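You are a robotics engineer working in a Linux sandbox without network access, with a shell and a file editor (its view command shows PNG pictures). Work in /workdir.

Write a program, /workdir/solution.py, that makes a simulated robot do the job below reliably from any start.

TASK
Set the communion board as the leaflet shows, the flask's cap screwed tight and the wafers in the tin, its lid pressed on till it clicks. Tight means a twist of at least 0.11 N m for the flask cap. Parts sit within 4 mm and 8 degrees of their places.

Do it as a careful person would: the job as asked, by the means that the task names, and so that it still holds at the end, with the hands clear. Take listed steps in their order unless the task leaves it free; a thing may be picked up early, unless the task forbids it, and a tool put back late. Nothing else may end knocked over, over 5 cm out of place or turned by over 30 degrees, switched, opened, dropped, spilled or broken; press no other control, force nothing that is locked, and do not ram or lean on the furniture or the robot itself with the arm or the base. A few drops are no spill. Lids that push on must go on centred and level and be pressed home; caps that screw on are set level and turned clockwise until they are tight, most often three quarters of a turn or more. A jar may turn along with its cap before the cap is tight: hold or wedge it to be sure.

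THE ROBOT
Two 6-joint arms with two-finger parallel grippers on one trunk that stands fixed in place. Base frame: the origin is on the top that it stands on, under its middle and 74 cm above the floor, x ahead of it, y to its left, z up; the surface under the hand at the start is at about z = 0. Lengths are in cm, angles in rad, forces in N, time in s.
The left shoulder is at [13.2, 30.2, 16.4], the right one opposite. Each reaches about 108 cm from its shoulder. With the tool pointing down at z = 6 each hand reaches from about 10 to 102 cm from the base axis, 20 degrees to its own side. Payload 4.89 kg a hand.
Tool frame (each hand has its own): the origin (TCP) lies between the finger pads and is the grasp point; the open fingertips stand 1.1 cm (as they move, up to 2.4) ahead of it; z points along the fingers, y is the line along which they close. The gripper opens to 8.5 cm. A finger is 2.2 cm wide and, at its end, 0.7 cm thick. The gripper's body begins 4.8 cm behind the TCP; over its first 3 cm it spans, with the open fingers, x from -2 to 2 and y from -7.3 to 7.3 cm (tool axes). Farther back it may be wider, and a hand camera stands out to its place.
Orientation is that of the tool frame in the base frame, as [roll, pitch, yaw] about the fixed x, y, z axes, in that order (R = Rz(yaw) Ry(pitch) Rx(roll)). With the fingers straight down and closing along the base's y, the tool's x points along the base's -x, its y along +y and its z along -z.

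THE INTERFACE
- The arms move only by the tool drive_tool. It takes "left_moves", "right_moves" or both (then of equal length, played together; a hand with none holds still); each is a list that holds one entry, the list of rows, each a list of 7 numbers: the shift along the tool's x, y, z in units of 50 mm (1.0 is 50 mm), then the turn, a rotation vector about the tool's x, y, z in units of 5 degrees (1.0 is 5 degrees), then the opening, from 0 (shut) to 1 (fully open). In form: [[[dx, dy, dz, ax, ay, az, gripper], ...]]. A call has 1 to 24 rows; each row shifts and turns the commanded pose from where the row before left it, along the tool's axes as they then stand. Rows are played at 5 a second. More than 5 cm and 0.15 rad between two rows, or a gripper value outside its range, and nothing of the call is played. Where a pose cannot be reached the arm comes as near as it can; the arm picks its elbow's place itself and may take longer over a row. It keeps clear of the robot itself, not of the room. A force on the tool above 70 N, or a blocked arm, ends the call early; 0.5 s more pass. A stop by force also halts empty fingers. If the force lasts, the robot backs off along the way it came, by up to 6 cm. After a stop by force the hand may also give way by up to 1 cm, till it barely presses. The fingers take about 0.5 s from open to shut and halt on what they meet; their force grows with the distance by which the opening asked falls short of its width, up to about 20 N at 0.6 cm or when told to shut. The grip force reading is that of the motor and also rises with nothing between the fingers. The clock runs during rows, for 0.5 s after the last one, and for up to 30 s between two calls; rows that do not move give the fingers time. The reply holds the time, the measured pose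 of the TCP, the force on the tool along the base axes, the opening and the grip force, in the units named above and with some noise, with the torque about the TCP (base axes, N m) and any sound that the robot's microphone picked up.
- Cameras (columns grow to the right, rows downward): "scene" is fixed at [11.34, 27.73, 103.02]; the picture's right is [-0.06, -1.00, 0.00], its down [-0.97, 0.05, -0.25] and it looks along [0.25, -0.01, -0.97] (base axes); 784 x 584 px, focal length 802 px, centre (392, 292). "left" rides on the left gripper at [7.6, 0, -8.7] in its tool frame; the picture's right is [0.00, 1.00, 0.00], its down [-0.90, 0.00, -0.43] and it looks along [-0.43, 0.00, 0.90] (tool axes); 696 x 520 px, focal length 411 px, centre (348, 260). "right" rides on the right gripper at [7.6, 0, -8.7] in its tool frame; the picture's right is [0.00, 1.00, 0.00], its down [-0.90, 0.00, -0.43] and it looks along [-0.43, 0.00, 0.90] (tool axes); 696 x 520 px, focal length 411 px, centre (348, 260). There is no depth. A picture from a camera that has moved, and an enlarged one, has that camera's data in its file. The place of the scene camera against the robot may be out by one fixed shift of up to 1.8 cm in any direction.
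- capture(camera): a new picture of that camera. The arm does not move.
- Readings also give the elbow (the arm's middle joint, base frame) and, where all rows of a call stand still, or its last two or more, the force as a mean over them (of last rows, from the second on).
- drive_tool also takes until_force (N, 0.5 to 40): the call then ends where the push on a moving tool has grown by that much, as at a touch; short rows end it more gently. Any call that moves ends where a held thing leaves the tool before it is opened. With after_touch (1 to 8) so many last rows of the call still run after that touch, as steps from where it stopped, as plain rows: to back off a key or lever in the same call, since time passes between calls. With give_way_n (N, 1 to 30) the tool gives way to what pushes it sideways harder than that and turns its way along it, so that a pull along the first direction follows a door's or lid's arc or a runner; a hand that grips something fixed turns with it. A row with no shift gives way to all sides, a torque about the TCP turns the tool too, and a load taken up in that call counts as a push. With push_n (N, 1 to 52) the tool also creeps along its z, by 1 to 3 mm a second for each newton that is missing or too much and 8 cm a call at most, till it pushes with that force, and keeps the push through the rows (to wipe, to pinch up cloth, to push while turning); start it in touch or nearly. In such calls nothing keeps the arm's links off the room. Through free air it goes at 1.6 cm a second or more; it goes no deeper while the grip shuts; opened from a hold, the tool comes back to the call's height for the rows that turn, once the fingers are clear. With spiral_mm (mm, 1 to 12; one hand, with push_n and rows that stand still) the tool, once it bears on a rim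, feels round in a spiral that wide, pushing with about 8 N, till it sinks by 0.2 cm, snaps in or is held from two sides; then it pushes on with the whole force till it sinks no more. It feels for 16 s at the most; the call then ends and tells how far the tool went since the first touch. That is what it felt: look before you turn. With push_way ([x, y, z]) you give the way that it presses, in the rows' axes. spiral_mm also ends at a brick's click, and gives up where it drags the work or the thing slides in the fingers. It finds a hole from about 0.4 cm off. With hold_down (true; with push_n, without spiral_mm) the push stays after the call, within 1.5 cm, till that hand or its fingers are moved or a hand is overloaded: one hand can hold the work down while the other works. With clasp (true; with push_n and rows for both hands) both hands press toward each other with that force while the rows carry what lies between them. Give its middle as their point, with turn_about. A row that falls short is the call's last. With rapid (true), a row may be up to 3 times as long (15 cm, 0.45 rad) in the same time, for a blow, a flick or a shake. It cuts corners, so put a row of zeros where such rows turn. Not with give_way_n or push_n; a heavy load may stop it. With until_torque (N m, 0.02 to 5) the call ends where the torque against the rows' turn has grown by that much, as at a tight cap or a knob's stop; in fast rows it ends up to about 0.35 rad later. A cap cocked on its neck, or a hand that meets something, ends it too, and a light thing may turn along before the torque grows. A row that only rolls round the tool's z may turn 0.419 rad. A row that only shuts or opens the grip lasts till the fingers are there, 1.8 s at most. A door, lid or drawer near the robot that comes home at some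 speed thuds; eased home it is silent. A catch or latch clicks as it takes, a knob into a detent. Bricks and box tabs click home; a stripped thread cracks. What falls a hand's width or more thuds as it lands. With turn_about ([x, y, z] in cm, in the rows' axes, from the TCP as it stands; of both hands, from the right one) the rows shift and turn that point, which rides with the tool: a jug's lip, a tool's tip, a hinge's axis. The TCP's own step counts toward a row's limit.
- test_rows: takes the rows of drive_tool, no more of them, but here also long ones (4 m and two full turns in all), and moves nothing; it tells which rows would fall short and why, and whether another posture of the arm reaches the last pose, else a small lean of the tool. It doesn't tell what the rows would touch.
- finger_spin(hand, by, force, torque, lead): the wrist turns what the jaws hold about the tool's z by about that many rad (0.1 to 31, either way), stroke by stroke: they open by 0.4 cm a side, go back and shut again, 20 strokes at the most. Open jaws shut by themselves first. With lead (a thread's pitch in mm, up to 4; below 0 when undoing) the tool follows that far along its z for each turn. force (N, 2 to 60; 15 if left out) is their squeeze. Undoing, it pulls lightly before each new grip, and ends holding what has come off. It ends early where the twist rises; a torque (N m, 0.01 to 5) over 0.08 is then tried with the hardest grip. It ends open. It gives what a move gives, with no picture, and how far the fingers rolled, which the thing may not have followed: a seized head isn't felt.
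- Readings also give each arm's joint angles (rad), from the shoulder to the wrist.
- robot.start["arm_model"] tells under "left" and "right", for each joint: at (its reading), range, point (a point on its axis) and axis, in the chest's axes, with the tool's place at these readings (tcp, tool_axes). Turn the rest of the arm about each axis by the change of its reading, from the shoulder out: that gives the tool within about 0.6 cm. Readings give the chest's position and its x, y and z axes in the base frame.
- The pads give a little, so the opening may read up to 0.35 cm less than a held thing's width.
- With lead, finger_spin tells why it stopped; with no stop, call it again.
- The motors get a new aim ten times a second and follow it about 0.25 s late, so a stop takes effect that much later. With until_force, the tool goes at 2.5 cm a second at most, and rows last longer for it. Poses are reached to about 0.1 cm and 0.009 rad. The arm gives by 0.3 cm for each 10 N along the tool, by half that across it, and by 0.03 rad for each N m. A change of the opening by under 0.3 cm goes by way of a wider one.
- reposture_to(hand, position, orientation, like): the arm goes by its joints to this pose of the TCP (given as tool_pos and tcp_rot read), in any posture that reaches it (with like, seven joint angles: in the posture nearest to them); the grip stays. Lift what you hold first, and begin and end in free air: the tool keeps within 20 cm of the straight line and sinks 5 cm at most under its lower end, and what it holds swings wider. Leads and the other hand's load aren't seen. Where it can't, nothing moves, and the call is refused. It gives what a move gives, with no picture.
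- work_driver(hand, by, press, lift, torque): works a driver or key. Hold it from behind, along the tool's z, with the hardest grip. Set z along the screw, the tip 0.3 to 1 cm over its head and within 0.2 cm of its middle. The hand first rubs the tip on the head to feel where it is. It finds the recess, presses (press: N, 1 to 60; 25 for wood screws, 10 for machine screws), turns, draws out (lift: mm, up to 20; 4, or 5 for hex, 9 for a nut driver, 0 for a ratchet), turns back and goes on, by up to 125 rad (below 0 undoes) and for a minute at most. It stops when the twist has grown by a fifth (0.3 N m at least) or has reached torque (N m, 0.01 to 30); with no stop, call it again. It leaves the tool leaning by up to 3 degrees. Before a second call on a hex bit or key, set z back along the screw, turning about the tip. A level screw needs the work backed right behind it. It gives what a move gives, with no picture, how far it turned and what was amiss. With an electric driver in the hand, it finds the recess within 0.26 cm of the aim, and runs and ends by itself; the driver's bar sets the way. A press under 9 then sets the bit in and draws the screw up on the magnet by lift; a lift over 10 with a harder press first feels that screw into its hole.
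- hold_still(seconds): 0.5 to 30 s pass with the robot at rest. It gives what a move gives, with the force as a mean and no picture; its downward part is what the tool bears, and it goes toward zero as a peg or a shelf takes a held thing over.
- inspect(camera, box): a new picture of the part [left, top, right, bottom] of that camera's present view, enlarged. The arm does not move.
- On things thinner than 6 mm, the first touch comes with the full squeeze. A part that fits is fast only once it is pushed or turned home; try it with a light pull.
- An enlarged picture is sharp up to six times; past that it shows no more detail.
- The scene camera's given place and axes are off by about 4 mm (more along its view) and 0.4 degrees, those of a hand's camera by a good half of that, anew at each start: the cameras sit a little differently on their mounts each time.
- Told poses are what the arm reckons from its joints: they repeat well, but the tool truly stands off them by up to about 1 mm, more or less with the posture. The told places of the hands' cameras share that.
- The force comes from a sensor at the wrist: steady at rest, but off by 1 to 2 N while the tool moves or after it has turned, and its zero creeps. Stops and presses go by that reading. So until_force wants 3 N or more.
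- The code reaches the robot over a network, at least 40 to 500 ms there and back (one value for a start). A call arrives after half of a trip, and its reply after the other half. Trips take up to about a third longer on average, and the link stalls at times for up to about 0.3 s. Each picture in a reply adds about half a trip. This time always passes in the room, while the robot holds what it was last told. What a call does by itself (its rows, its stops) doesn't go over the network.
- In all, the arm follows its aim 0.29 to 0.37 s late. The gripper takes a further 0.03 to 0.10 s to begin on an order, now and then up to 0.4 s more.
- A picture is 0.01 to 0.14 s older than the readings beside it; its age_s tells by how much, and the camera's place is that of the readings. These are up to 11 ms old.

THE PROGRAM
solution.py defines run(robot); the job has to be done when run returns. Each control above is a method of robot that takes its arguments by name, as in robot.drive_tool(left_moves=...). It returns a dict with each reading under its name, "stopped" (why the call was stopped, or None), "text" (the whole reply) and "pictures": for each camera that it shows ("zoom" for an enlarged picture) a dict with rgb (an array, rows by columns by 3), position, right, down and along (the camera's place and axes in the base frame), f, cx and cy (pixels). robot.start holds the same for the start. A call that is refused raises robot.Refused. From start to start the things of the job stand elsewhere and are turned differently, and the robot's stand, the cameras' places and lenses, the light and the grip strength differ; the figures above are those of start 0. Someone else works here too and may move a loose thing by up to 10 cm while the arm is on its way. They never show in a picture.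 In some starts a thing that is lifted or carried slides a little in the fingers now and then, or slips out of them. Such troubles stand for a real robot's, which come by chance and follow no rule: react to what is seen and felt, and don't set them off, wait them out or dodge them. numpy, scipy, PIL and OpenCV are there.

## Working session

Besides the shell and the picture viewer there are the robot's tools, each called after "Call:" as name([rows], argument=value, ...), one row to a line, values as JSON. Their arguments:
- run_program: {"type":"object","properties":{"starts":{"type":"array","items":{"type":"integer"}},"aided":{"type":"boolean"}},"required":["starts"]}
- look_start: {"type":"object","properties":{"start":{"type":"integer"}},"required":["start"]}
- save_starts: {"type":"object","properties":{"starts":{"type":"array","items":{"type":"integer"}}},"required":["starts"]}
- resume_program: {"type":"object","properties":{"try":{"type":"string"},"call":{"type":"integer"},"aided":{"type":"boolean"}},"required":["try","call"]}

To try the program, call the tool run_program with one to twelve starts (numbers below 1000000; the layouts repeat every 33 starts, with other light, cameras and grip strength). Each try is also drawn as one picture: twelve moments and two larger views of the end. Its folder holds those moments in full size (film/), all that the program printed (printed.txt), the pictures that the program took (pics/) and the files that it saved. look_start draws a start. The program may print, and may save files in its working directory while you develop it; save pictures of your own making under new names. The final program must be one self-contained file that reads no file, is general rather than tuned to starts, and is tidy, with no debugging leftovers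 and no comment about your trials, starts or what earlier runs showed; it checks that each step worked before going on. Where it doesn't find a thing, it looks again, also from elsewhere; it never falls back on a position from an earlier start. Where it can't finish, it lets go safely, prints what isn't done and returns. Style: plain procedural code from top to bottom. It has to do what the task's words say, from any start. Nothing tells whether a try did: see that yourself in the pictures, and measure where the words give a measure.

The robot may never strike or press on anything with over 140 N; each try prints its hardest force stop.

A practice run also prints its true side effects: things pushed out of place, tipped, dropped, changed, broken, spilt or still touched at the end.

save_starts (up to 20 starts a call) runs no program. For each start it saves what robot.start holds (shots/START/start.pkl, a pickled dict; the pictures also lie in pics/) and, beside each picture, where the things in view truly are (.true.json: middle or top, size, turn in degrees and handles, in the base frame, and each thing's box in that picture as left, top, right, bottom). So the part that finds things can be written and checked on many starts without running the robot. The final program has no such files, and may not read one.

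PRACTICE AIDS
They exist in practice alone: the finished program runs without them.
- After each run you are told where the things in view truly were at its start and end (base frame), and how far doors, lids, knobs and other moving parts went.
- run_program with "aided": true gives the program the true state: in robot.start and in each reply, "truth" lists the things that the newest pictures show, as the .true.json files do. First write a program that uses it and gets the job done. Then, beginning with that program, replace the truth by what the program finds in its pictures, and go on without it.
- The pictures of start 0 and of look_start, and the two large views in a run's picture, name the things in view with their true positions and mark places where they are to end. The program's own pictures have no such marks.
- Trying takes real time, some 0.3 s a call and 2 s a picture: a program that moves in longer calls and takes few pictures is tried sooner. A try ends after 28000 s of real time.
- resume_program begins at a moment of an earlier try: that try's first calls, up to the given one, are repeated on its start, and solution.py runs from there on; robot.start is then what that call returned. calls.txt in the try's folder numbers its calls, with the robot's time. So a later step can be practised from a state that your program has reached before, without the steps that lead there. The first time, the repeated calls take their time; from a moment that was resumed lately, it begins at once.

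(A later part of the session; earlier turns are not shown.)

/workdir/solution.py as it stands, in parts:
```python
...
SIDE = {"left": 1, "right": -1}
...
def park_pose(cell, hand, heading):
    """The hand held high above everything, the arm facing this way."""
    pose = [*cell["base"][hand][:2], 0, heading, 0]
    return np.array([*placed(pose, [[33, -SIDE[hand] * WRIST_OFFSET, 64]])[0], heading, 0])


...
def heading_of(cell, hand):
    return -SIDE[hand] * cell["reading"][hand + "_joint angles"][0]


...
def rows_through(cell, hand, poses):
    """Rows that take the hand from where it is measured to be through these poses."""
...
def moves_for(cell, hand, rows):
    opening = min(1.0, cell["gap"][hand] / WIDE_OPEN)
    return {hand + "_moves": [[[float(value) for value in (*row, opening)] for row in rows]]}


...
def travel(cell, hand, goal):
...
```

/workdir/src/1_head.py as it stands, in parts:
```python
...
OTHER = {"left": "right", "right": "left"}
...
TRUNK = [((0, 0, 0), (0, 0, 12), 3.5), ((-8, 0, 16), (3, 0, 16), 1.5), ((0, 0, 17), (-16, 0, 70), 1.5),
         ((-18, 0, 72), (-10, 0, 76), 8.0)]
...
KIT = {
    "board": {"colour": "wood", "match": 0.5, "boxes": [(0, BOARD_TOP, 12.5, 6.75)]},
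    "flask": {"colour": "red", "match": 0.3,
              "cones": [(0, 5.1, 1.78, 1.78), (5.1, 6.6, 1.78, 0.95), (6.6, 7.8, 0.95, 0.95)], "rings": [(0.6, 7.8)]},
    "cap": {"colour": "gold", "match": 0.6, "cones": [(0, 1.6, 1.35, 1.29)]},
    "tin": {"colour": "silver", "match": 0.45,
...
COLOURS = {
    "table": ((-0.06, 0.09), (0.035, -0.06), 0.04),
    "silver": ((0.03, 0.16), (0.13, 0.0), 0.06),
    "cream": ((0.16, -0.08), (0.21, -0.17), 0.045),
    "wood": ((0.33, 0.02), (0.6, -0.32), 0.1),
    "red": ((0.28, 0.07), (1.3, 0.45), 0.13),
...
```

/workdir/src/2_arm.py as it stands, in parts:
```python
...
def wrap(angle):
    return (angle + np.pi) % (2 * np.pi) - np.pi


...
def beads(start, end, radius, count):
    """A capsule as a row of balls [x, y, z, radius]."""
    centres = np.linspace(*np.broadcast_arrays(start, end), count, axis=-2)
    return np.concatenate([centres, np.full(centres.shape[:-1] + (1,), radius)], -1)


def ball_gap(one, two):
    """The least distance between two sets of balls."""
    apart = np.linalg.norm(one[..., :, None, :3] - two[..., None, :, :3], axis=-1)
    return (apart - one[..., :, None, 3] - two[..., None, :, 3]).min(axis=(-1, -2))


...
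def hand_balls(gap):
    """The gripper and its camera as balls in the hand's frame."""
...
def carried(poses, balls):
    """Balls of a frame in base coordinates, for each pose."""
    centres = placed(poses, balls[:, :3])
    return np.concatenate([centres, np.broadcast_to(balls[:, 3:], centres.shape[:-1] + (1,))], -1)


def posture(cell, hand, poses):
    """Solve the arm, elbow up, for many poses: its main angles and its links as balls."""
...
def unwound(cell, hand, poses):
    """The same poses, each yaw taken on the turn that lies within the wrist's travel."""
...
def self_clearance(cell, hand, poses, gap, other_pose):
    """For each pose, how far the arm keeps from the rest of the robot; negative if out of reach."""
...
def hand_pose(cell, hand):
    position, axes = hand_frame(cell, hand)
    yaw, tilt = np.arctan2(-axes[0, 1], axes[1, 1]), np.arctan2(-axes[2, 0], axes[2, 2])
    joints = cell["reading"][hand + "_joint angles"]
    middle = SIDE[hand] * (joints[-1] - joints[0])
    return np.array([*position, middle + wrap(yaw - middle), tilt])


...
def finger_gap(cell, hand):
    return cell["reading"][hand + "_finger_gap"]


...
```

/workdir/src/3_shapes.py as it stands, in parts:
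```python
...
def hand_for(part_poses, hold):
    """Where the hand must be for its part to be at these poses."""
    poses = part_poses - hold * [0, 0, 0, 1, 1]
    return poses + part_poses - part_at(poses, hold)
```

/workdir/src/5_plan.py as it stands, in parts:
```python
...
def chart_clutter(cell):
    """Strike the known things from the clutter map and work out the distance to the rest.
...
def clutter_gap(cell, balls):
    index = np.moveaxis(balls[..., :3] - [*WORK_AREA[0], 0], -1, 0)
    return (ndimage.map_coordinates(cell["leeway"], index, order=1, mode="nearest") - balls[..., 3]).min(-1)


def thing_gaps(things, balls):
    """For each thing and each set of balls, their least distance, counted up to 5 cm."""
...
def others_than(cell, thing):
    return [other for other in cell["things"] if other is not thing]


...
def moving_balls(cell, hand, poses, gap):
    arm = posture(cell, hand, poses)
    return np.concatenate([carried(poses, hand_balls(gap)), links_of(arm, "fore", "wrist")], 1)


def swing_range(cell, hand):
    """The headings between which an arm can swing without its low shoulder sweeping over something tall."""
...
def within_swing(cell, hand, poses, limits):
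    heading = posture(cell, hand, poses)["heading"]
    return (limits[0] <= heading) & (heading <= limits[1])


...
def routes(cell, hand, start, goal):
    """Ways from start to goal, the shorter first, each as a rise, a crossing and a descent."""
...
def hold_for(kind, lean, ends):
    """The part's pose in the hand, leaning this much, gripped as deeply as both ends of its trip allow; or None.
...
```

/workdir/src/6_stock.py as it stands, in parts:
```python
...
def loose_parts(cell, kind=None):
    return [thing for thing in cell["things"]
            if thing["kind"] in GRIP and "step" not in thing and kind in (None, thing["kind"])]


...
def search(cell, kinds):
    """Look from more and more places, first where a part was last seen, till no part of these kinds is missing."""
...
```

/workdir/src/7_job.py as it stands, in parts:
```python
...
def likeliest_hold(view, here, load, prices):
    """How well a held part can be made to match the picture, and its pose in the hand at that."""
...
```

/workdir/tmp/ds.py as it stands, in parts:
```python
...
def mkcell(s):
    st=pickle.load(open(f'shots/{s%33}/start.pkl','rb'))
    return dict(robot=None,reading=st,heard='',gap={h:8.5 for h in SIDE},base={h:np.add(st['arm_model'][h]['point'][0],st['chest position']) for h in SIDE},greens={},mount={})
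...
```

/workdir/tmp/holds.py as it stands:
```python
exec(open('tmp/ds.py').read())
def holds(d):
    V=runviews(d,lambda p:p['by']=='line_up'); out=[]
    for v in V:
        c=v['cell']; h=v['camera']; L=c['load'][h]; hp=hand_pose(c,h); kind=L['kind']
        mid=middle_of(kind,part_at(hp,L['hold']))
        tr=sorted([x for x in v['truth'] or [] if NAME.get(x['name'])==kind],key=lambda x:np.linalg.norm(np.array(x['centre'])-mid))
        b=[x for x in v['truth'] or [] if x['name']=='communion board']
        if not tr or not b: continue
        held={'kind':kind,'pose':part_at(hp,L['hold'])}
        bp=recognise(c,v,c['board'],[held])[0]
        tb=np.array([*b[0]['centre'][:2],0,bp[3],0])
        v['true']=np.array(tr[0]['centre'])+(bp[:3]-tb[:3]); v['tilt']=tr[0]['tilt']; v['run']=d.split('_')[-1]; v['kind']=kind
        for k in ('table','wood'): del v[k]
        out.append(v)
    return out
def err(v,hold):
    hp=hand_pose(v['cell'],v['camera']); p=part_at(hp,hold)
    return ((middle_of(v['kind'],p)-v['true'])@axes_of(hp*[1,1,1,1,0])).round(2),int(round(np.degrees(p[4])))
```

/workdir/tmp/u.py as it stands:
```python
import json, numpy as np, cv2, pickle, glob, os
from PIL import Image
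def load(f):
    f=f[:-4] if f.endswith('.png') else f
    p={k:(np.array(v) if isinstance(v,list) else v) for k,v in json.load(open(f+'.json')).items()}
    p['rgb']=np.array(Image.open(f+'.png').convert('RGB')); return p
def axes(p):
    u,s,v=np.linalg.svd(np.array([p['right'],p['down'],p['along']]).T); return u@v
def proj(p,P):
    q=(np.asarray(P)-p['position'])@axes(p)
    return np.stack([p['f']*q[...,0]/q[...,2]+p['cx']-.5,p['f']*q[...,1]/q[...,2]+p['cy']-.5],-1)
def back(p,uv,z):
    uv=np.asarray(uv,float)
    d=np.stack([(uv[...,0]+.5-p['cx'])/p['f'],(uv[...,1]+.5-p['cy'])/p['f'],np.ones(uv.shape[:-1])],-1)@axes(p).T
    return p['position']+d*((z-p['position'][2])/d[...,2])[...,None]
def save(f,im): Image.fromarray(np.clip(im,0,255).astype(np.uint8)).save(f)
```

View /workdir/tmp/a.png

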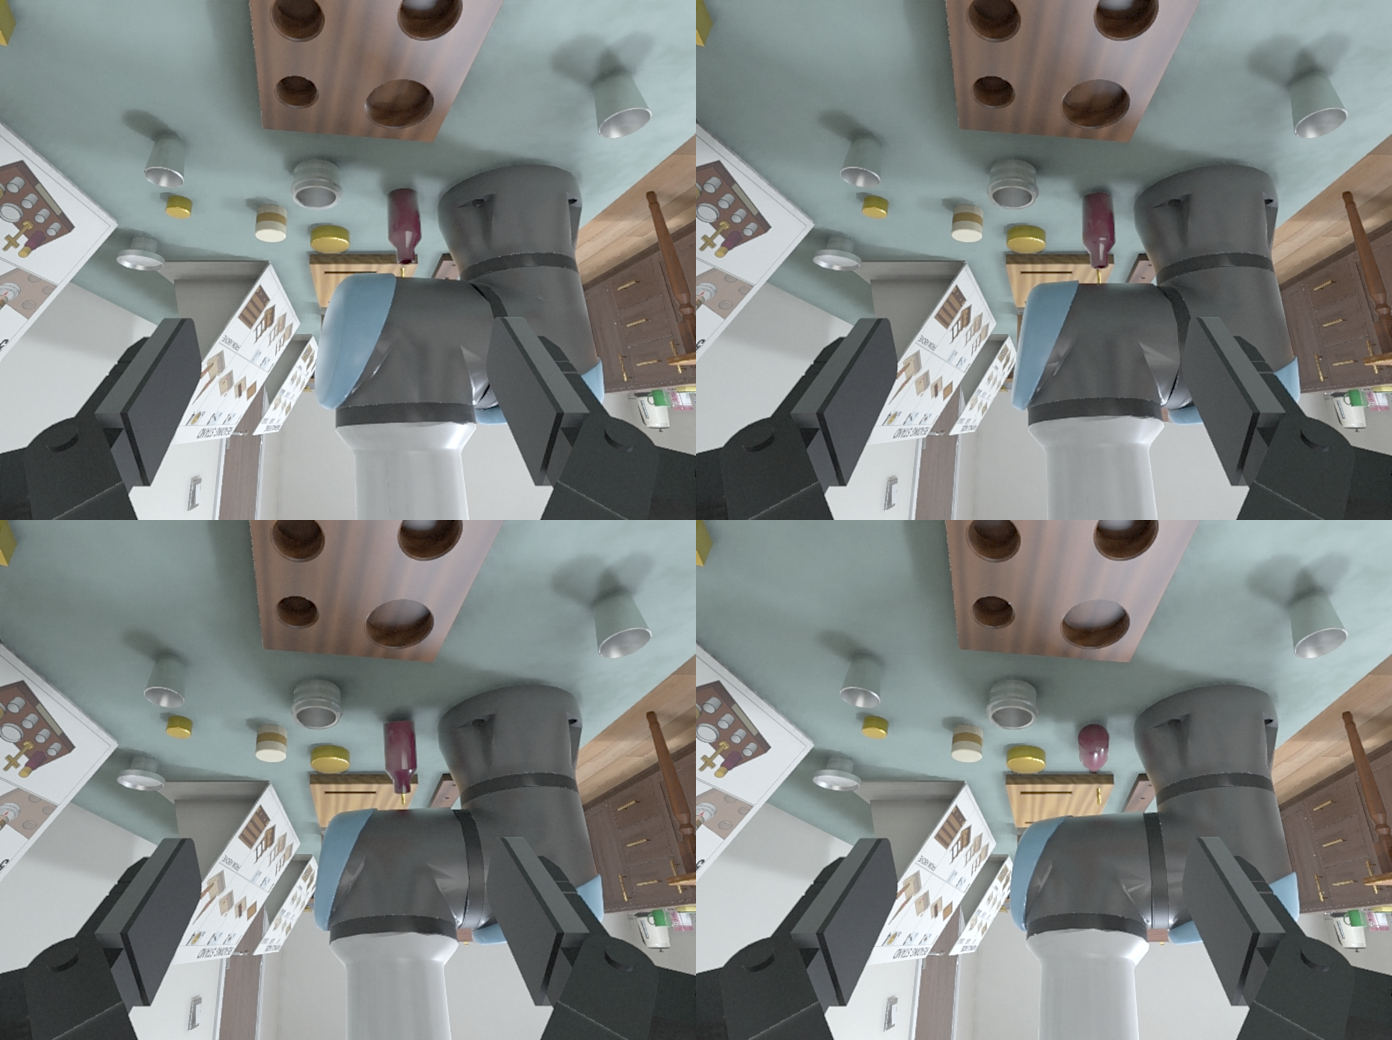

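```bash
cd /workdir; for s in 6 7; do grep -v "  see\|cand\|hold\|landing\|until_\|push_n" runs/019_start$s/log.txt | cut -c1-180 | grep -B3 -A4 -m1 "no clear way"; done; cat > tmp/why.py <<'E'
exec(open('tmp/ds.py').read())
def why(c,hand,goal):
    chart_clutter(c); start,other=hand_pose(c,hand),hand_pose(c,OTHER[hand]); gap=max(finger_gap(c,hand),c['gap'][hand])
    goal=unwound(c,hand,goal)[0]; lim=swing_range(c,hand)
    print('start',start,'goal',goal,'other',other,'lim',np.round(lim,2),'gap',gap,'self',self_clearance(c,hand,np.array([start,goal]),gap,other),'load',list(c['load']))
    rows=[]
    for rise,crossing,descent in routes(c,hand,start,goal):
        poses=np.array([start,*rise,*crossing,*descent]); balls=moving_balls(c,hand,poses,gap)
        known=np.minimum(thing_gaps(c['things'],balls).min(0),(balls[...,2]-balls[...,3]).min(1)); unk=clutter_gap(c,balls); al=slice(len(rise),-len(descent))
        sc=self_clearance(c,hand,poses[2:],gap,other)
        rows.append((posture(c,hand,poses[2:])['ok'].all(),within_swing(c,hand,poses[2:],lim).all(),known[al].min(),known.min(),known[0],known[-1],unk[al].min(),unk.min(),sc.min(),*poses[2:][sc.argmin()][:3]))
    rows=np.array(rows,float); print('ok sw kn_al kn k0 k1 un_al un self at'); print(rows[np.argsort(-rows[:,8]-10*rows[:,1])[:4]].round(1))
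if __name__=='__main__':
  for d in sys.argv[1:]:
    F=pickle.load(open(f'runs/{d}/fails.pkl','rb')); seen=[]
    for n,c,h,g in F:
        if n<34 or any(np.linalg.norm(g[:3]-s)<1 for s in seen): continue
        seen.append(g[:3]); print(d,n,h); why(c,h,g)
E
python3 tmp/why.py 019_start6 019_start7 | head -60
```

```text
[151 261] == do_step ('wafers', (8.8, 3.0), 1.25, 3.8)
[151 261] plan 0.2s wafers[35.24 48.17  0.    0.01  0.  ] right cost 3.5 pick [35.47 47.78  4.79  5.25  0.26] park -0.80 
[151 261]   route right [35.47 47.78  8.03  5.25  0.26] None 0.2s
[151 261] !! SETBACK the right hand has no clear way to [35. 48.  8.]
[151 261] == do_step ('wafers', (8.8, 3.0), 1.25, 3.8)
[151 261] plan 0.2s wafers[35.24 48.17  0.    0.01  0.  ] right cost 3.5 pick [35.47 47.78  4.79  5.25  0.26] park -0.80 
[151 261]   route right [35.47 47.78  8.03  5.25  0.26] None 0.2s
[151 261] !! SETBACK the right hand has no clear way to [35. 48.  8.]
[139 268]   test_rows: right hand would fall short: row 24 (row 24: the arm would meet the robot's body; short by 1.3 cm and 0.0 rad; no clear posture reaches the last pose from he
[140 268]   test_rows: right hand would fall short: row 24 (row 24: the arm would meet the robot's body; short by 1.4 cm and 0.0 rad; no clear posture reaches the last pose from he
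[140 268]   route right [18.87 40.59  7.48  3.4  -0.26] None 0.8s
[140 268] !! SETBACK the right hand has no clear way to [19. 41.  7.]
[140 268] == do_step ('tin', (8.8, 3.0), 0.8, 2.4)
[140 268] plan 1.6s tin[18.54 40.5   0.   -0.01  0.  ] right cost 5.3 pick [18.87 40.59  3.61  3.4  -0.26] park 0.26 
[141 268]   test_rows: right hand would fall short: row 23 (row 23: the arm would meet the robot's body; short by 0.3 cm and 0.017 rad; no clear posture reaches the last pose from 
[142 268]   test_rows: right hand would fall short: row 24 (row 24: the arm would meet the robot's body; short by 1.3 cm and 0.0 rad; no clear posture reaches the last pose from he
019_start6 151 right
start [33.05  10.57   8.38  -1.316 -0.005] goal [35.475 47.782  8.032 -1.035  0.262] other [19.31   9.03  63.98  -0.798 -0.   ] lim [-3.11  3.11] gap 5.99 self [11.286  7.958] load []
ok sw kn_al kn k0 k1 un_al un self at
[[ 1.   1.  -0.3 -0.3  2.8  3.1  5.6  5.6  8.  35.5 47.8  8. ]
 [ 1.   1.  -1.1 -1.1  2.8  3.1  5.6  5.6  8.  35.5 47.8  8. ]
 [ 1.   1.   0.2  0.2  2.8  3.1  5.6  5.6  8.  35.5 47.8  8. ]
 [ 1.   1.  -0.6 -0.6  2.8  3.1  5.6  5.6  8.  35.5 47.8  8. ]]
019_start7 131 left
start [-7.63  74.88  64.     2.347  0.003] goal [41.279 37.181 64.     0.25   0.   ] other [28.86  28.11  13.83  -0.538 -0.   ] lim [-3.11  3.11] gap 8.52 self [10.922  5.227] load []
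ok sw kn_al kn k0 k1 un_al un self at
[[ 1.   1.   5.   5.   5.   5.   6.   6.  -1.8 34.9 62.8 64. ]
 [ 1.   1.   5.   5.   5.   5.   6.   6.  -1.8 40.8 67.  64. ]
 [ 1.   1.   5.   5.   5.   5.   6.   6.  -1.8 36.5 73.  49. ]
 [ 1.   1.   5.   5.   5.   5.   6.   6.  -1.8 44.8 78.2 49. ]]
019_start7 140 right
start [19.37  -9.    63.98   0.796 -0.   ] goal [18.875 40.587  7.481  3.396 -0.262] other [41.25  37.15  64.01   0.252 -0.   ] lim [-3.11  3.11] gap 6.72 self [10.995  3.734] load []
ok sw kn_al kn k0 k1 un_al un self at
[[ 1.   1.   3.   3.   5.   3.   6.   6.   3.7 18.9 40.6  7.5]
 [ 1.   1.   5.   3.   5.   3.   6.   6.   3.7 18.9 40.6  7.5]
 [ 1.   1.   5.   3.   5.   3.   6.   6.   3.7 18.9 40.6  7.5]
 [ 1.   1.   3.   3.   5.   3.   6.   6.   3.7 18.9 40.6  7.5]]
```

```bash
cd /workdir && cat > dev/exp.py <<'E'

import pickle,re
def run(robot):
    st=robot.start
    cell={"robot":robot,"reading":st,"heard":"","gap":{'left':6.7,'right':6.7},"base":{h:np.add(st["arm_model"][h]["point"][0],st["chest position"]) for h in SIDE},'things':[],'load':{},'clutter':np.zeros((82,102),int)}
    print(st['arm_model']['left']['range'])
    chart_clutter(cell); globals()['swing_range']=lambda c,h:(-3.1,3.1)
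    rng=np.random.default_rng(1); out=[]
    def probe(hand,lo,hi,n):
        here=hand_pose(cell,hand); other=hand_pose(cell,OTHER[hand])
        for i in range(n):
            while True:
                p=unwound(cell,hand,rng.uniform(lo,hi))[0]
                line=np.linspace(here,p,40)
                sc=self_clearance(cell,hand,line,6.7,other)
                if sc.min()>-8 and -3<sc[-1]<1.5 and sc[:8].min()>8: break
            k=np.argmax(sc<8); poses=np.array([*np.linspace(here,line[k],5)[1:-1],*np.linspace(line[k],p,21)])
            try: t=robot.test_rows(**moves_for(cell,hand,rows_through(cell,hand,poses)))['text']
            except robot.Refused as e: continue
            out.append((hand,other,poses,t))
    travel(cell,'left',park_pose(cell,'left',heading_of(cell,'left'))); travel(cell,'right',park_pose(cell,'right',0))
    for hd in (0.25,3.0):
        travel(cell,'left',park_pose(cell,'left',hd)); travel(cell,'right',np.array([38,20,22,1.,0]))
        probe('right',[3,15,3,-3.2,-.6],[32,60,14,3.2,.8],110); probe('right',[3,-12,3,-3.2,-.6],[18,20,24,3.2,.8],30)
        travel(cell,'right',park_pose(cell,'right',0))
    travel(cell,'left',np.array([40,18,25,-.3,0]))
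    probe('left',[3,15,3,-3.2,-.6],[36,60,20,3.2,.8],90); probe('left',[3,-12,3,-3.2,-.6],[20,20,24,3.2,.8],40)
    pickle.dump(out,open('probe.pkl','wb'))
E
cat src/[1-9]_*.py dev/exp.py > solution.py; python3 - <<'E'
import pickle
T=pickle.load(open('/workdir/tmp/allt.pkl','rb'))
import numpy as np
for s in range(33):
    r=[(t['name'].split()[-1],t['centre'][:2]) for t in T[s] if t['name'] in('juice flask','brass cross') and np.hypot(t['centre'][0]-6,t['centre'][1]-42)<25]
    q=[(t['name'].split()[-1],t['centre'][:2]) for t in T[s] if t['name'] in('communion cup','wafer pack','footed plate','flask cap','tin lid','bread tin') and np.hypot(t['centre'][0]-6,t['centre'][1]-42)<19]
    if r or q: print(s,r,q)
E
```

```text
1 [('cross', [25.3, 33.4])] [('lid', [19.5, 47.1])]
2 [('cross', [18.1, 31.5])] [('lid', [20.1, 44.3])]
3 [('flask', [17.8, 40.6])] [('cup', [4.4, 24.2])]
4 [] [('tin', [4.7, 27.7])]
5 [('flask', [14.5, 23.1])] [('lid', [17.5, 34.1])]
6 [] [('cup', [22.1, 36.0])]
7 [('cross', [27.7, 38.0])] [('tin', [18.4, 40.3])]
8 [] [('tin', [18.8, 34.3]), ('pack', [17.2, 54.1])]
10 [('cross', [22.9, 36.6])] [('cup', [10.6, 30.3])]
11 [('flask', [26.4, 39.4])] [('plate', [19.0, 42.5])]
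12 [('flask', [29.1, 35.2])] [('tin', [20.2, 43.1]), ('pack', [11.5, 31.4]), ('lid', [19.3, 31.3])]
14 [] [('cap', [14.3, 34.0])]
15 [] [('cup', [19.1, 39.5]), ('pack', [18.8, 45.6])]
16 [('flask', [23.3, 34.9])] []
17 [] [('cap', [7.6, 28.4])]
18 [('cross', [14.7, 25.2])] [('cap', [20.6, 34.8])]
19 [] [('pack', [23.8, 39.6]), ('lid', [13.1, 27.9])]
20 [('flask', [14.2, 25.5])] [('lid', [19.2, 38.9])]
21 [('flask', [26.4, 40.3]), ('cross', [18.7, 38.2])] []
22 [] [('tin', [17.4, 29.3])]
24 [] [('tin', [18.1, 33.6])]
26 [] [('lid', [19.2, 40.4])]
29 [] [('cup', [18.4, 42.7])]
30 [('cross', [28.7, 50.5])] [('plate', [15.7, 25.8]), ('lid', [22.4, 36.7])]
32 [] [('pack', [22.7, 47.3]), ('lid', [20.3, 39.9])]
```

Call:
run_program(starts=[0], aided=true)

```text
start 0: the program crashed; ended at 81 s after 177 calls; force stops 0; side effects: none; picture: runs/021_start0/film.png
truly, at the start (base frame, cm): communion board middle [30.6, 14.3, 1.2], turned -90.0 degrees; communion cup middle [40.6, 32.3, 1.9], turned 28.0 degrees; communion cup middle [43.1, 15.0, 1.9], turned 11.0 degrees; communion cup middle [43.1, 25.2, 1.9], turned 177.0 degrees; communion cup middle [48.5, 9.3, 1.9], turned -108.0 degrees; juice flask middle [18.3, 16.6, 3.9], turned 123.0 degrees; wafer pack middle [48.6, 23.7, 1.7], turned 170.0 degrees; footed plate middle [39.6, 53.4, 1.7], turned 134.0 degrees; brass cross middle [42.5, 45.8, 5.3], turned 171.0 degrees; flask cap middle [40.4, 39.2, 0.8], turned -156.0 degrees; tin lid middle [30.7, 36.4, 0.9], turned 15.0 degrees; ink cartridge middle [41.5, -7.2, 5.0], turned -90.0 degrees; ink cartridge middle [41.5, -12.8, 5.0], turned -90.0 degrees; cartridge block middle [41.5, -10.0, 1.4], turned -90.0 degrees; marker leaflet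 middle [61.9, -18.0, 13.3], turned -90.0 degrees; communion leaflet middle [61.9, 25.5, 13.3], turned -90.0 degrees
truly, at the end (base frame, cm): communion board middle [30.6, 14.3, 1.2], turned -90.0 degrees; communion cup middle [40.6, 32.3, 1.9], turned 28.0 degrees; communion cup middle [43.1, 15.0, 1.9], turned 11.0 degrees; communion cup middle [43.1, 25.2, 1.9], turned 177.0 degrees; communion cup middle [48.5, 9.3, 1.9], turned -108.0 degrees; juice flask middle [18.3, 16.6, 3.9], turned 123.0 degrees; wafer pack middle [48.6, 23.7, 1.7], turned 170.0 degrees; footed plate middle [39.6, 53.4, 1.7], turned 134.0 degrees; brass cross middle [42.5, 45.8, 5.3], turned 171.0 degrees; flask cap middle [40.4, 39.2, 0.8], turned -156.0 degrees; tin lid middle [30.7, 36.4, 0.9], turned 15.0 degrees
[[-2.96706, 2.96706], [-1.65806, 1.95477], [0.0, 0.0], [0.03491, 2.86234], [-1.15192, 4.76475], [-2.96706, 2.96706], [-3.05433, 3.05433]]
Traceback (most recent call last):
  File "solution.py", line 1598, in run
    travel(cell,'left',park_pose(cell,'left',hd)); travel(cell,'right',np.array([38,20,22,1.,0]))
    ~~~~~~^^^^^^^^^^^^^^^^^^^^^^^^^^^^^^^^^^^^^^^
  File "solution.py", line 812, in travel
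    raise Setback(f"the {hand} hand has no clear way to {np.round(goal[:3])}")
<run_path>.Setback: the left hand has no clear way to [-25.  60.  64.]
```

```bash
cd /workdir && sed -i 's/(0.25,3.0)/(0.25,2.9)/' dev/exp.py && cat src/[1-9]_*.py dev/exp.py > solution.py
```

```text
(no output)
```

Call:
run_program(starts=[0], aided=true)

```text
start 0: the program ran to its end; ended at 226 s after 430 calls; force stops 0; side effects: none; picture: runs/022_start0/film.png
truly, at the start (base frame, cm): communion board middle [30.6, 14.3, 1.2], turned -90.0 degrees; communion cup middle [40.6, 32.3, 1.9], turned 28.0 degrees; communion cup middle [43.1, 15.0, 1.9], turned 11.0 degrees; communion cup middle [43.1, 25.2, 1.9], turned 177.0 degrees; communion cup middle [48.5, 9.3, 1.9], turned -108.0 degrees; juice flask middle [18.3, 16.6, 3.9], turned 123.0 degrees; wafer pack middle [48.6, 23.7, 1.7], turned 170.0 degrees; footed plate middle [39.6, 53.4, 1.7], turned 134.0 degrees; brass cross middle [42.5, 45.8, 5.3], turned 171.0 degrees; flask cap middle [40.4, 39.2, 0.8], turned -156.0 degrees; tin lid middle [30.7, 36.4, 0.9], turned 15.0 degrees; ink cartridge middle [41.5, -7.2, 5.0], turned -90.0 degrees; ink cartridge middle [41.5, -12.8, 5.0], turned -90.0 degrees; cartridge block middle [41.5, -10.0, 1.4], turned -90.0 degrees; marker leaflet middle [61.9, -18.0, 13.3], turned -90.0 degrees; communion leaflet middle [61.9, 25.5, 13.3], turned -90.0 degrees
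truly, at the end (base frame, cm): communion board middle [30.6, 14.3, 1.2], turned -90.0 degrees; communion cup middle [40.6, 32.3, 1.9], turned 28.0 degrees; communion cup middle [43.1, 15.0, 1.9], turned 11.0 degrees; communion cup middle [43.1, 25.2, 1.9], turned 177.0 degrees; communion cup middle [48.5, 9.3, 1.9], turned -108.0 degrees; juice flask middle [18.3, 16.6, 3.9], turned 123.0 degrees; bread tin middle [10.0, 24.3, 1.5], turned 25.0 degrees; wafer pack middle [48.6, 23.7, 1.7], turned 170.0 degrees; footed plate middle [39.6, 53.4, 1.7], turned 134.0 degrees; brass cross middle [42.5, 45.8, 5.3], turned 171.0 degrees; flask cap middle [40.4, 39.2, 0.8], turned -156.0 degrees; tin lid middle [30.7, 36.4, 0.9], turned 15.0 degrees; communion leaflet middle [61.9, 25.5, 13.3], turned -90.0 degrees; ink cartridge middle [41.5, -7.2, 5.0], turned -90.0 degrees; cartridge block middle [41.5, -10.0, 1.4], turned -90.0 degrees; ink cartridge middle [41.5, -12.8, 5.0], turned -90.0 degrees
[[-2.96706, 2.96706], [-1.65806, 1.95477], [0.0, 0.0], [0.03491, 2.86234], [-1.15192, 4.76475], [-2.96706, 2.96706], [-3.05433, 3.05433]]
```

```bash
cd /workdir && cat > tmp/probe.py <<'E'
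exec(open('tmp/ds.py').read())
import re,collections
O=pickle.load(open('runs/022_start0/probe.pkl','rb')); cell=mkcell(0)
def pairs(hand,poses,other_pose):
    arm=posture(cell,hand,poses); arm['grip']=carried(poses,hand_balls(6.7)[:-2]); arm['cam']=carried(poses,hand_balls(6.7)[-2:]); o=posture(cell,OTHER[hand],other_pose[None])
    F={'o'+k:o[k][0] for k in('column','shoulder','upper','fore','wrist')}
    for i,(a,b,r) in enumerate(TRUNK): F['trunk%d'%i]=beads(a,b,r,12)
    R={}
    for k in('upper','fore','wrist','grip','cam'):
        for f in F: R[k,f]=ball_gap(arm[k],F[f])
    for k in('wrist','grip','cam'):
        for f in('column','shoulder','upper')+(('fore',) if k!='wrist' else ()): R[k,f]=ball_gap(arm[k],arm[f])
    return R
res=collections.defaultdict(list); okk=collections.defaultdict(list)
for hand,other,poses,t in O:
    R=pairs(hand,poses,other); m=re.search(r'\(row (\d+): ([^;]*);',t)
    if m:
        i=int(m.group(1))-1; k=min(R,key=lambda k:R[k][i]); res[hand,k,m.group(2)[-18:]].append(round(float(R[k][i]),1))
    else:
        k=min(R,key=lambda k:R[k].min()); okk[hand,k].append(round(float(R[k].min()),1))
for k,v in sorted(res.items()): print(k,len(v),np.percentile(v,[0,25,50,75,100]))
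print('passed')
for k,v in sorted(okk.items()): print(k,len(v),np.percentile(v,[0,50,100]))
E
python3 tmp/probe.py
```

```text
('left', ('cam', 'shoulder'), "t the robot's body") 12 [0.8  1.3  1.55 1.7  2.2 ]
('left', ('cam', 'trunk0'), "t the robot's body") 1 [-1.1 -1.1 -1.1 -1.1 -1.1]
('left', ('cam', 'trunk1'), "t the robot's body") 1 [0.8 0.8 0.8 0.8 0.8]
('left', ('cam', 'trunk2'), "t the robot's body") 3 [-1.6  -1.05 -0.5  -0.45 -0.4 ]
('left', ('grip', 'shoulder'), "t the robot's body") 61 [0.4 1.5 2.2 2.6 3.9]
('left', ('grip', 'trunk0'), "t the robot's body") 1 [-0.1 -0.1 -0.1 -0.1 -0.1]
('left', ('grip', 'trunk2'), "t the robot's body") 1 [-0.5 -0.5 -0.5 -0.5 -0.5]
('left', ('upper', 'trunk2'), "t the robot's body") 15 [-1.1  -0.05  0.6   1.5   2.4 ]
('left', ('wrist', 'oupper'), 'meet the other arm') 3 [-0.4 -0.2  0.   0.7  1.4]
('left', ('wrist', 'trunk2'), "t the robot's body") 6 [-0.9   -0.675 -0.55  -0.425 -0.1  ]
('right', ('cam', 'ocolumn'), 'meet the other arm') 17 [-0.1  0.4  0.9  1.4  2. ]
('right', ('cam', 'oshoulder'), 'meet the other arm') 13 [0.3 1.  1.4 1.9 2.4]
('right', ('cam', 'oupper'), 'meet the other arm') 9 [0.9 1.  1.8 2.  2.5]
('right', ('cam', 'trunk0'), "t the robot's body") 1 [-0.8 -0.8 -0.8 -0.8 -0.8]
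('right', ('cam', 'trunk1'), "t the robot's body") 1 [-1.5 -1.5 -1.5 -1.5 -1.5]
('right', ('cam', 'trunk2'), "t the robot's body") 5 [-1.5 -0.8 -0.7 -0.6  0. ]
('right', ('grip', 'ocolumn'), 'meet the other arm') 42 [0.1   1.025 1.4   1.675 3.5  ]
('right', ('grip', 'ocolumn'), "t the robot's body") 13 [0.6 1.5 2.3 2.8 3.6]
('right', ('grip', 'oshoulder'), 'meet the other arm') 63 [-0.2   0.75  1.3   2.    3.8 ]
('right', ('grip', 'oupper'), 'meet the other arm') 1 [2.6 2.6 2.6 2.6 2.6]
('right', ('grip', 'trunk0'), "t the robot's body") 4 [-0.7   -0.625 -0.55  -0.3    0.3  ]
('right', ('grip', 'trunk1'), "t the robot's body") 1 [0.1 0.1 0.1 0.1 0.1]
('right', ('grip', 'trunk2'), "t the robot's body") 1 [-0.8 -0.8 -0.8 -0.8 -0.8]
('right', ('upper', 'trunk2'), 'meet the other arm') 8 [-1.2   -0.2    0.4    0.825  2.4  ]
('right', ('wrist', 'ocolumn'), 'meet the other arm') 6 [0.2   0.775 1.4   1.5   2.1  ]
('right', ('wrist', 'oshoulder'), 'meet the other arm') 1 [0.8 0.8 0.8 0.8 0.8]
('right', ('wrist', 'oupper'), 'meet the other arm') 27 [-1.8  -0.15  0.6   1.45  3.1 ]
('right', ('wrist', 'trunk2'), "t the robot's body") 12 [-1.3   -0.625  0.     0.725  0.9  ]
passed
('left', ('cam', 'trunk0')) 1 [0.2 0.2 0.2]
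('left', ('cam', 'trunk1')) 3 [-2.2 -0.5  1.3]
('left', ('cam', 'trunk2')) 2 [-0.5   0.45  1.4 ]
('left', ('grip', 'shoulder')) 1 [0.8 0.8 0.8]
('left', ('grip', 'trunk0')) 3 [-1.3 -0.2  0.8]
('left', ('grip', 'trunk1')) 8 [-1.1  -0.55  1.5 ]
('left', ('grip', 'trunk2')) 2 [0.1 0.9 1.7]
('left', ('upper', 'trunk2')) 1 [-0.3 -0.3 -0.3]
('left', ('wrist', 'oupper')) 1 [1.3 1.3 1.3]
('left', ('wrist', 'trunk2')) 4 [0.  0.2 0.5]
('right', ('cam', 'ocolumn')) 2 [0.9  1.15 1.4 ]
('right', ('cam', 'oshoulder')) 6 [0.4 0.7 1.1]
('right', ('cam', 'trunk0')) 1 [-2.2 -2.2 -2.2]
('right', ('cam', 'trunk1')) 6 [-1.    0.75  1.  ]
('right', ('cam', 'trunk2')) 1 [1.6 1.6 1.6]
('right', ('grip', 'oshoulder')) 2 [1.3 1.3 1.3]
('right', ('grip', 'trunk0')) 4 [-0.3   0.45  1.1 ]
('right', ('grip', 'trunk1')) 12 [-2.1   0.45  1.5 ]
('right', ('grip', 'trunk2')) 5 [-0.4  0.6  1.2]
('right', ('upper', 'trunk2')) 1 [0.8 0.8 0.8]
('right', ('wrist', 'ocolumn')) 1 [1.1 1.1 1.1]
('right', ('wrist', 'oupper')) 5 [0.7 1.  1.4]
('right', ('wrist', 'trunk1')) 2 [-0.7   0.25  1.2 ]
('right', ('wrist', 'trunk2')) 7 [0.  1.1 1.3]
```

```bash
cd /workdir && grep -v "  see\|cand\|landing\|until_force': 6" runs/019_start5/log.txt | cut -c1-170 | tail -32; cat > tmp/t1.py <<'E'
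exec(open('tmp/ds.py').read())
P=pickle.load(open(f'runs/019_start5/data.pkl','rb')); c=P[-1]['cell']; chart_clutter(c)
t=loose_parts(c)[0]; print(t)
pose=t['pose']; kind='cup'
for stance in (pose[None],(pose*[1,1,1,1,-1]+[0,0,0,np.pi,0])[None]):
  for step in (0,1,-1,2,-2,3,-3,4,5,6):
    lean=wrap(stance[0,4]-step*np.pi/12); hold=hold_for(kind,lean,[(stance[0,4],.3),(0,.3)])
    if hold is None: print(step,'nohold'); continue
    p=hand_for(stance,hold); b=moving_balls(c,'right',p,4.8); a=posture(c,'right',p)
    print(step,p[0],'land',round(-lean,2),a['ok'],a['roll'],thing_gaps(others_than(c,t),b).min(),clutter_gap(c,b),(b[...,2]-1.2*b[...,3]).min().round(2))
E
python3 tmp/t1.py
```

```text
[379 668]   hold C cross [0. 0. 0. 0. 0.] 0.68 gap 0.6
[383 673]     r {'until_force': 4} [31.63, 18.5, 10.0] F [0.1, 0.2, 1.0] Tz 0.01 g 0.6 touch  
[386 681] == do_step ('cup', (-8.4, -4.2), 0.8, 2.4)
[386 681] plan 0.4s cup[36.   32.06  0.    1.57  0.  ] right cost 1.3 pick [36.   32.06  4.6   1.83  0.  ] park 2.70 
[396 697]   hold G cup [-0.05 -0.    0.    0.    0.  ] 0.70 gap 3.16
[400 703]   hold C cup [0. 0. 0. 0. 0.] 0.72 gap 3.16
[404 708]     r {'until_force': 4} [24.33, 22.57, 5.41] F [0.0, 0.4, 0.8] Tz 0.0 g 3.16 touch  
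[407 716] == do_step ('cup', (-2.8, -4.2), 0.8, 2.4)
[407 716] plan 0.6s cup[39.98 28.07  0.   -0.4   0.  ] right cost 1.3 pick [39.98 28.07  4.6   2.48  0.  ] park 2.70 
[417 731]   hold G cup [-0.15  0.    0.    0.    0.  ] 0.64 gap 3.12
[421 738]   hold C cup [ 0.    0.05 -0.    0.    0.  ] 0.74 gap 3.12
[425 743]     r {'until_force': 4} [24.44, 16.91, 5.41] F [-0.1, -0.5, 0.5] Tz -0.01 g 3.12 touch  
[428 751] == do_step ('cup', (2.8, -4.2), 0.8, 2.4)
[428 751] plan 0.5s cup[40.05  8.05  0.   -0.    0.  ] right cost 1.8 pick [40.05  8.05  4.6   2.88  0.  ] park 2.70 
[438 766]   hold G cup [0. 0. 0. 0. 0.] 0.72 gap 3.16
[442 773]   hold C cup [ 0.    0.   -0.05  0.    0.  ] 0.77 gap 3.16
[446 778]     r {'until_force': 4} [24.72, 11.37, 5.4] F [0.7, -0.6, 1.9] Tz 0.0 g 3.16   
[449 786] == do_step ('cup', (8.4, -4.2), 0.8, 2.4)
[449 786] !! SETBACK no hand can get at the cup
[449 786] == do_step ('cup', (8.4, -4.2), 0.8, 2.4)
[449 786] !! SETBACK no hand can get at the cup
[449 786] == do_step ('cup', (8.4, -4.2), 0.8, 2.4)
[449 786] !! SETBACK no hand can get at the cup
[449 786] == do_step ('cup', (8.4, -4.2), 0.8, 2.4)
[449 786] !! SETBACK no hand can get at the cup
[449 786] == do_step ('cup', (8.4, -4.2), 0.8, 2.4)
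[449 786] !! SETBACK no hand can get at the cup
[449 786] == do_step ('cup', (8.4, -4.2), 0.8, 2.4)
[449 786] !! SETBACK no hand can get at the cup
[449 786] == do_step ('cup', (8.4, -4.2), 0.8, 2.4)
[449 786] !! SETBACK no hand can get at the cup
[449 786] == check_board
{'kind': 'cap', 'pose': array([25.402, 35.088,  1.6  , -0.   ,  3.142])}
0 nohold
1 nohold
-1 nohold
2 nohold
-2 nohold
3 nohold
-3 nohold
4 nohold
5 nohold
6 nohold
0 nohold
1 nohold
-1 nohold
2 nohold
-2 nohold
3 nohold
-3 nohold
4 nohold
5 nohold
6 nohold
```

```bash
cd /workdir && sed -i "s/t=loose_parts(c)\[0\]/t=loose_parts(c,'cup')[0]/" tmp/t1.py && python3 tmp/t1.py
```

```text
{'kind': 'cup', 'pose': array([43.465, 13.261,  1.194,  2.563,  1.466])}
0 [40.343 15.301  2.645  2.563 -0.   ] land -1.47 [ True] [1.734] 1.967416593685335 [4.748] 0.41
1 [40.059 15.487  2.85   2.563  0.262] land -1.2 [ True] [1.636] 1.3239537187761756 [6.2] 0.48
-1 [40.626 15.116  2.85   2.563 -0.262] land -1.73 [ True] [1.841] 2.174114619348192 [1.889] 0.48
2 [39.717 15.711  2.881  2.563  0.524] land -0.94 [ True] [1.535] -0.6278943651824522 [6.518] 0.51
-2 [40.969 14.892  2.881  2.563 -0.524] land -1.99 [ True] [1.972] 2.224044751819543 [0.072] 0.51
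3 [39.38  15.931  2.736  2.563  0.785] land -0.68 [ True] [1.415] -2.560426979283692 [7.634] 0.49
-3 [41.306 14.672  2.736  2.563 -0.785] land -2.25 [ True] [2.143] 2.353804456154507 [-0.882] 0.49
4 [39.126 16.097  2.425  2.563  1.047] land -0.42 [ True] [1.241] -3.5525371077622414 [8.903] 0.42
5 [39.144 16.085  1.97   2.563  1.309] land -0.16 [False] [0.899] -3.665750749603525 [10.387] -0.04
6 [39.635 15.764  1.586  2.563  1.571] land 0.1 [False] [0.] -4.815461589135017 [10.009] -4.21
0 [40.343 15.301  2.645  5.704  0.   ] land 1.47 [ True] [-1.408] -0.020994155353473154 [6.2] 0.41
1 [40.626 15.116  2.85   5.704  0.262] land 1.73 [ True] [-1.301] 2.174114619348192 [6.061] 0.48
-1 [40.059 15.487  2.85   5.704 -0.262] land 1.2 [ True] [-1.506] -0.9113743568648653 [6.2] 0.48
2 [40.969 14.892  2.881  5.704  0.524] land 1.99 [ True] [-1.17] 2.224044751819543 [3.692] 0.51
-2 [39.717 15.711  2.881  5.704 -0.524] land 0.94 [ True] [-1.606] -0.9162898899634468 [6.518] 0.51
3 [41.306 14.672  2.736  5.704  0.785] land 2.25 [ True] [-0.999] 2.353804456154507 [0.834] 0.49
-3 [39.38  15.931  2.736  5.704 -0.785] land 0.68 [ True] [-1.726] -2.560426979283679 [7.634] 0.49
4 [41.56  14.506  2.425  5.704  1.047] land 2.51 [ True] [-0.763] 2.501295375196291 [-2.555] 0.42
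5 [41.541 14.518  1.97   5.704  1.309] land 2.78 [ True] [-0.431] 2.487674935595481 [-8.373] -0.04
6 [41.051 14.839  1.586  5.704  1.571] land 3.04 [ True] [-0.] 2.1177863434148816 [-13.781] -4.21
```

```bash
cd /workdir && cat > tmp/t2.py <<'E'
exec(open('tmp/holds.py').read())
import os
H=[]
for d in sorted(glob.glob('runs/019_start*')):
    if d.endswith('t4'): continue
    V=holds(d); last=None
    for v in V:
        key=(v['kind'],len([t for t in v['cell']['things'] if 'step' in t]))
        if key!=last: H.append({k:x for k,x in v.items() if k not in('shade','truth') and (k not in COLOURS or k==KIT[v['kind']]['colour'])})
        last=key
pickle.dump(H,open('tmp/H19.pkl','wb'))
for v in H:
    c=v['cell']; h=v['camera']; L=c['load'][h]; e0=err(v,L['hold'])
    es=[]
    for pr in ((1.5,.6,.08,1.5),(.4,.6,.08,1.5),(.2,.6,.08,1.5),(.1,.6,.1,1.5)):
        s,hold=likeliest_hold(v,hand_pose(c,h),L,pr); es.append((err(v,hold)[0],s))
    if abs(e0[0]).max()>.17 or max(abs(e[0]).max() for e in es)>.2: print(v['run'],v['call'],v['kind'],'tilt %.2f'%hand_pose(c,h)[4],v['tilt'],e0[0],'|',*['%.2f,%.2f(%.2f)'%(e[0][0],e[0][2],e[1]) for e in es])
print(len(H))
E
python3 tmp/t2.py
```

```text
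start10 339 cup tilt -0.00 0 [ 0.18  0.11 -0.03] | 0.18,-0.08(0.75) 0.18,-0.08(0.75) 0.18,-0.08(0.75) 0.18,-0.08(0.75)
start3 339 cross tilt -0.00 0 [-0.26 -0.1  -0.03] | -0.26,0.12(0.69) -0.21,0.12(0.70) -0.16,0.07(0.72) -0.06,-0.03(0.73)
start3 436 cup tilt 0.26 0 [0.39 0.11 0.01] | 0.39,-0.74(0.55) 0.04,-0.09(0.67) -0.01,0.01(0.74) -0.06,0.01(0.79)
start5 161 lid tilt -0.00 0 [-0.34 -0.13 -0.03] | -0.34,0.02(0.74) -0.34,0.02(0.74) -0.29,-0.03(0.75) -0.24,-0.03(0.76)
start5 182 wafers tilt -0.00 0 [ 0.18  0.15 -0.06] | 0.18,-0.16(0.68) 0.18,-0.16(0.68) 0.18,-0.16(0.68) 0.18,-0.16(0.67)
start5 223 tin tilt 0.26 0 [ 0.07 -0.18 -0.05] | 0.07,-0.00(0.54) 0.07,-0.00(0.54) 0.02,0.05(0.55) 0.02,0.05(0.55)
start5 264 plate tilt 0.52 0 [ 0.18 -0.02  0.02] | 0.18,-0.23(0.58) 0.03,0.02(0.63) 0.03,0.02(0.66) 0.03,0.02(0.68)
start5 375 cross tilt -0.00 0 [0.02 0.06 0.94] | 0.02,0.04(0.61) 0.02,0.04(0.61) 0.02,0.04(0.61) -0.38,0.84(0.62)
start6 220 cup tilt -0.01 0 [ 0.2  -0.18  0.02] | 0.20,-0.18(0.59) 0.20,-0.18(0.59) 0.15,-0.08(0.59) 0.05,0.02(0.60)
start6 288 cup tilt -0.00 0 [-0.18 -0.04  0.09] | -0.18,0.24(0.70) -0.18,0.24(0.70) -0.03,0.09(0.72) -0.03,0.09(0.73)
start7 204 cross tilt 0.00 0 [0.13 0.07 1.15] | 0.13,-0.00(0.58) 0.13,-0.00(0.58) 0.08,0.05(0.59) -0.47,1.10(0.60)
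start8 264 plate tilt -0.00 1 [ 0.18 -0.01 -0.05] | 0.27,-0.20(0.63) 0.08,-0.05(0.71) 0.03,0.00(0.74) 0.03,0.00(0.75)
start8 301 cross tilt 0.00 0 [-0.21 -0.15 -0.04] | -0.21,0.11(0.66) -0.11,0.01(0.67) -0.06,-0.04(0.70) -0.06,-0.04(0.71)
start8 344 cup tilt 0.01 4 [ 0.    0.05 -0.33] | 0.00,-0.18(0.63) 0.05,-0.18(0.64) 0.05,-0.18(0.65) 0.10,-0.18(0.66)
start8 387 cup tilt -0.00 4 [ 0.17  0.2  -0.52] | 0.17,-0.37(0.47) 0.17,-0.37(0.47) 0.32,-0.37(0.48) 0.32,-0.37(0.49)
start8 419 cup tilt 0.26 4 [-0.06  0.04 -0.27] | -0.01,-0.12(0.53) 0.09,-0.12(0.68) 0.14,-0.17(0.71) 0.14,-0.17(0.72)
start9 91 cap tilt 0.01 0 [ 0.24 -0.1  -0.04] | 0.24,-0.29(0.67) 0.24,-0.29(0.67) 0.24,-0.29(0.67) 0.14,-0.14(0.67)
start9 170 tin tilt 0.26 0 [0.13 0.04 0.02] | 0.13,-0.63(0.53) -0.02,0.02(0.59) -0.02,0.02(0.62) -0.02,0.02(0.63)
start9 267 cross tilt 0.00 0 [-0.13 -0.1   0.06] | -0.13,0.21(0.61) -0.08,0.21(0.62) -0.03,0.06(0.63) -0.03,0.06(0.64)
76
```

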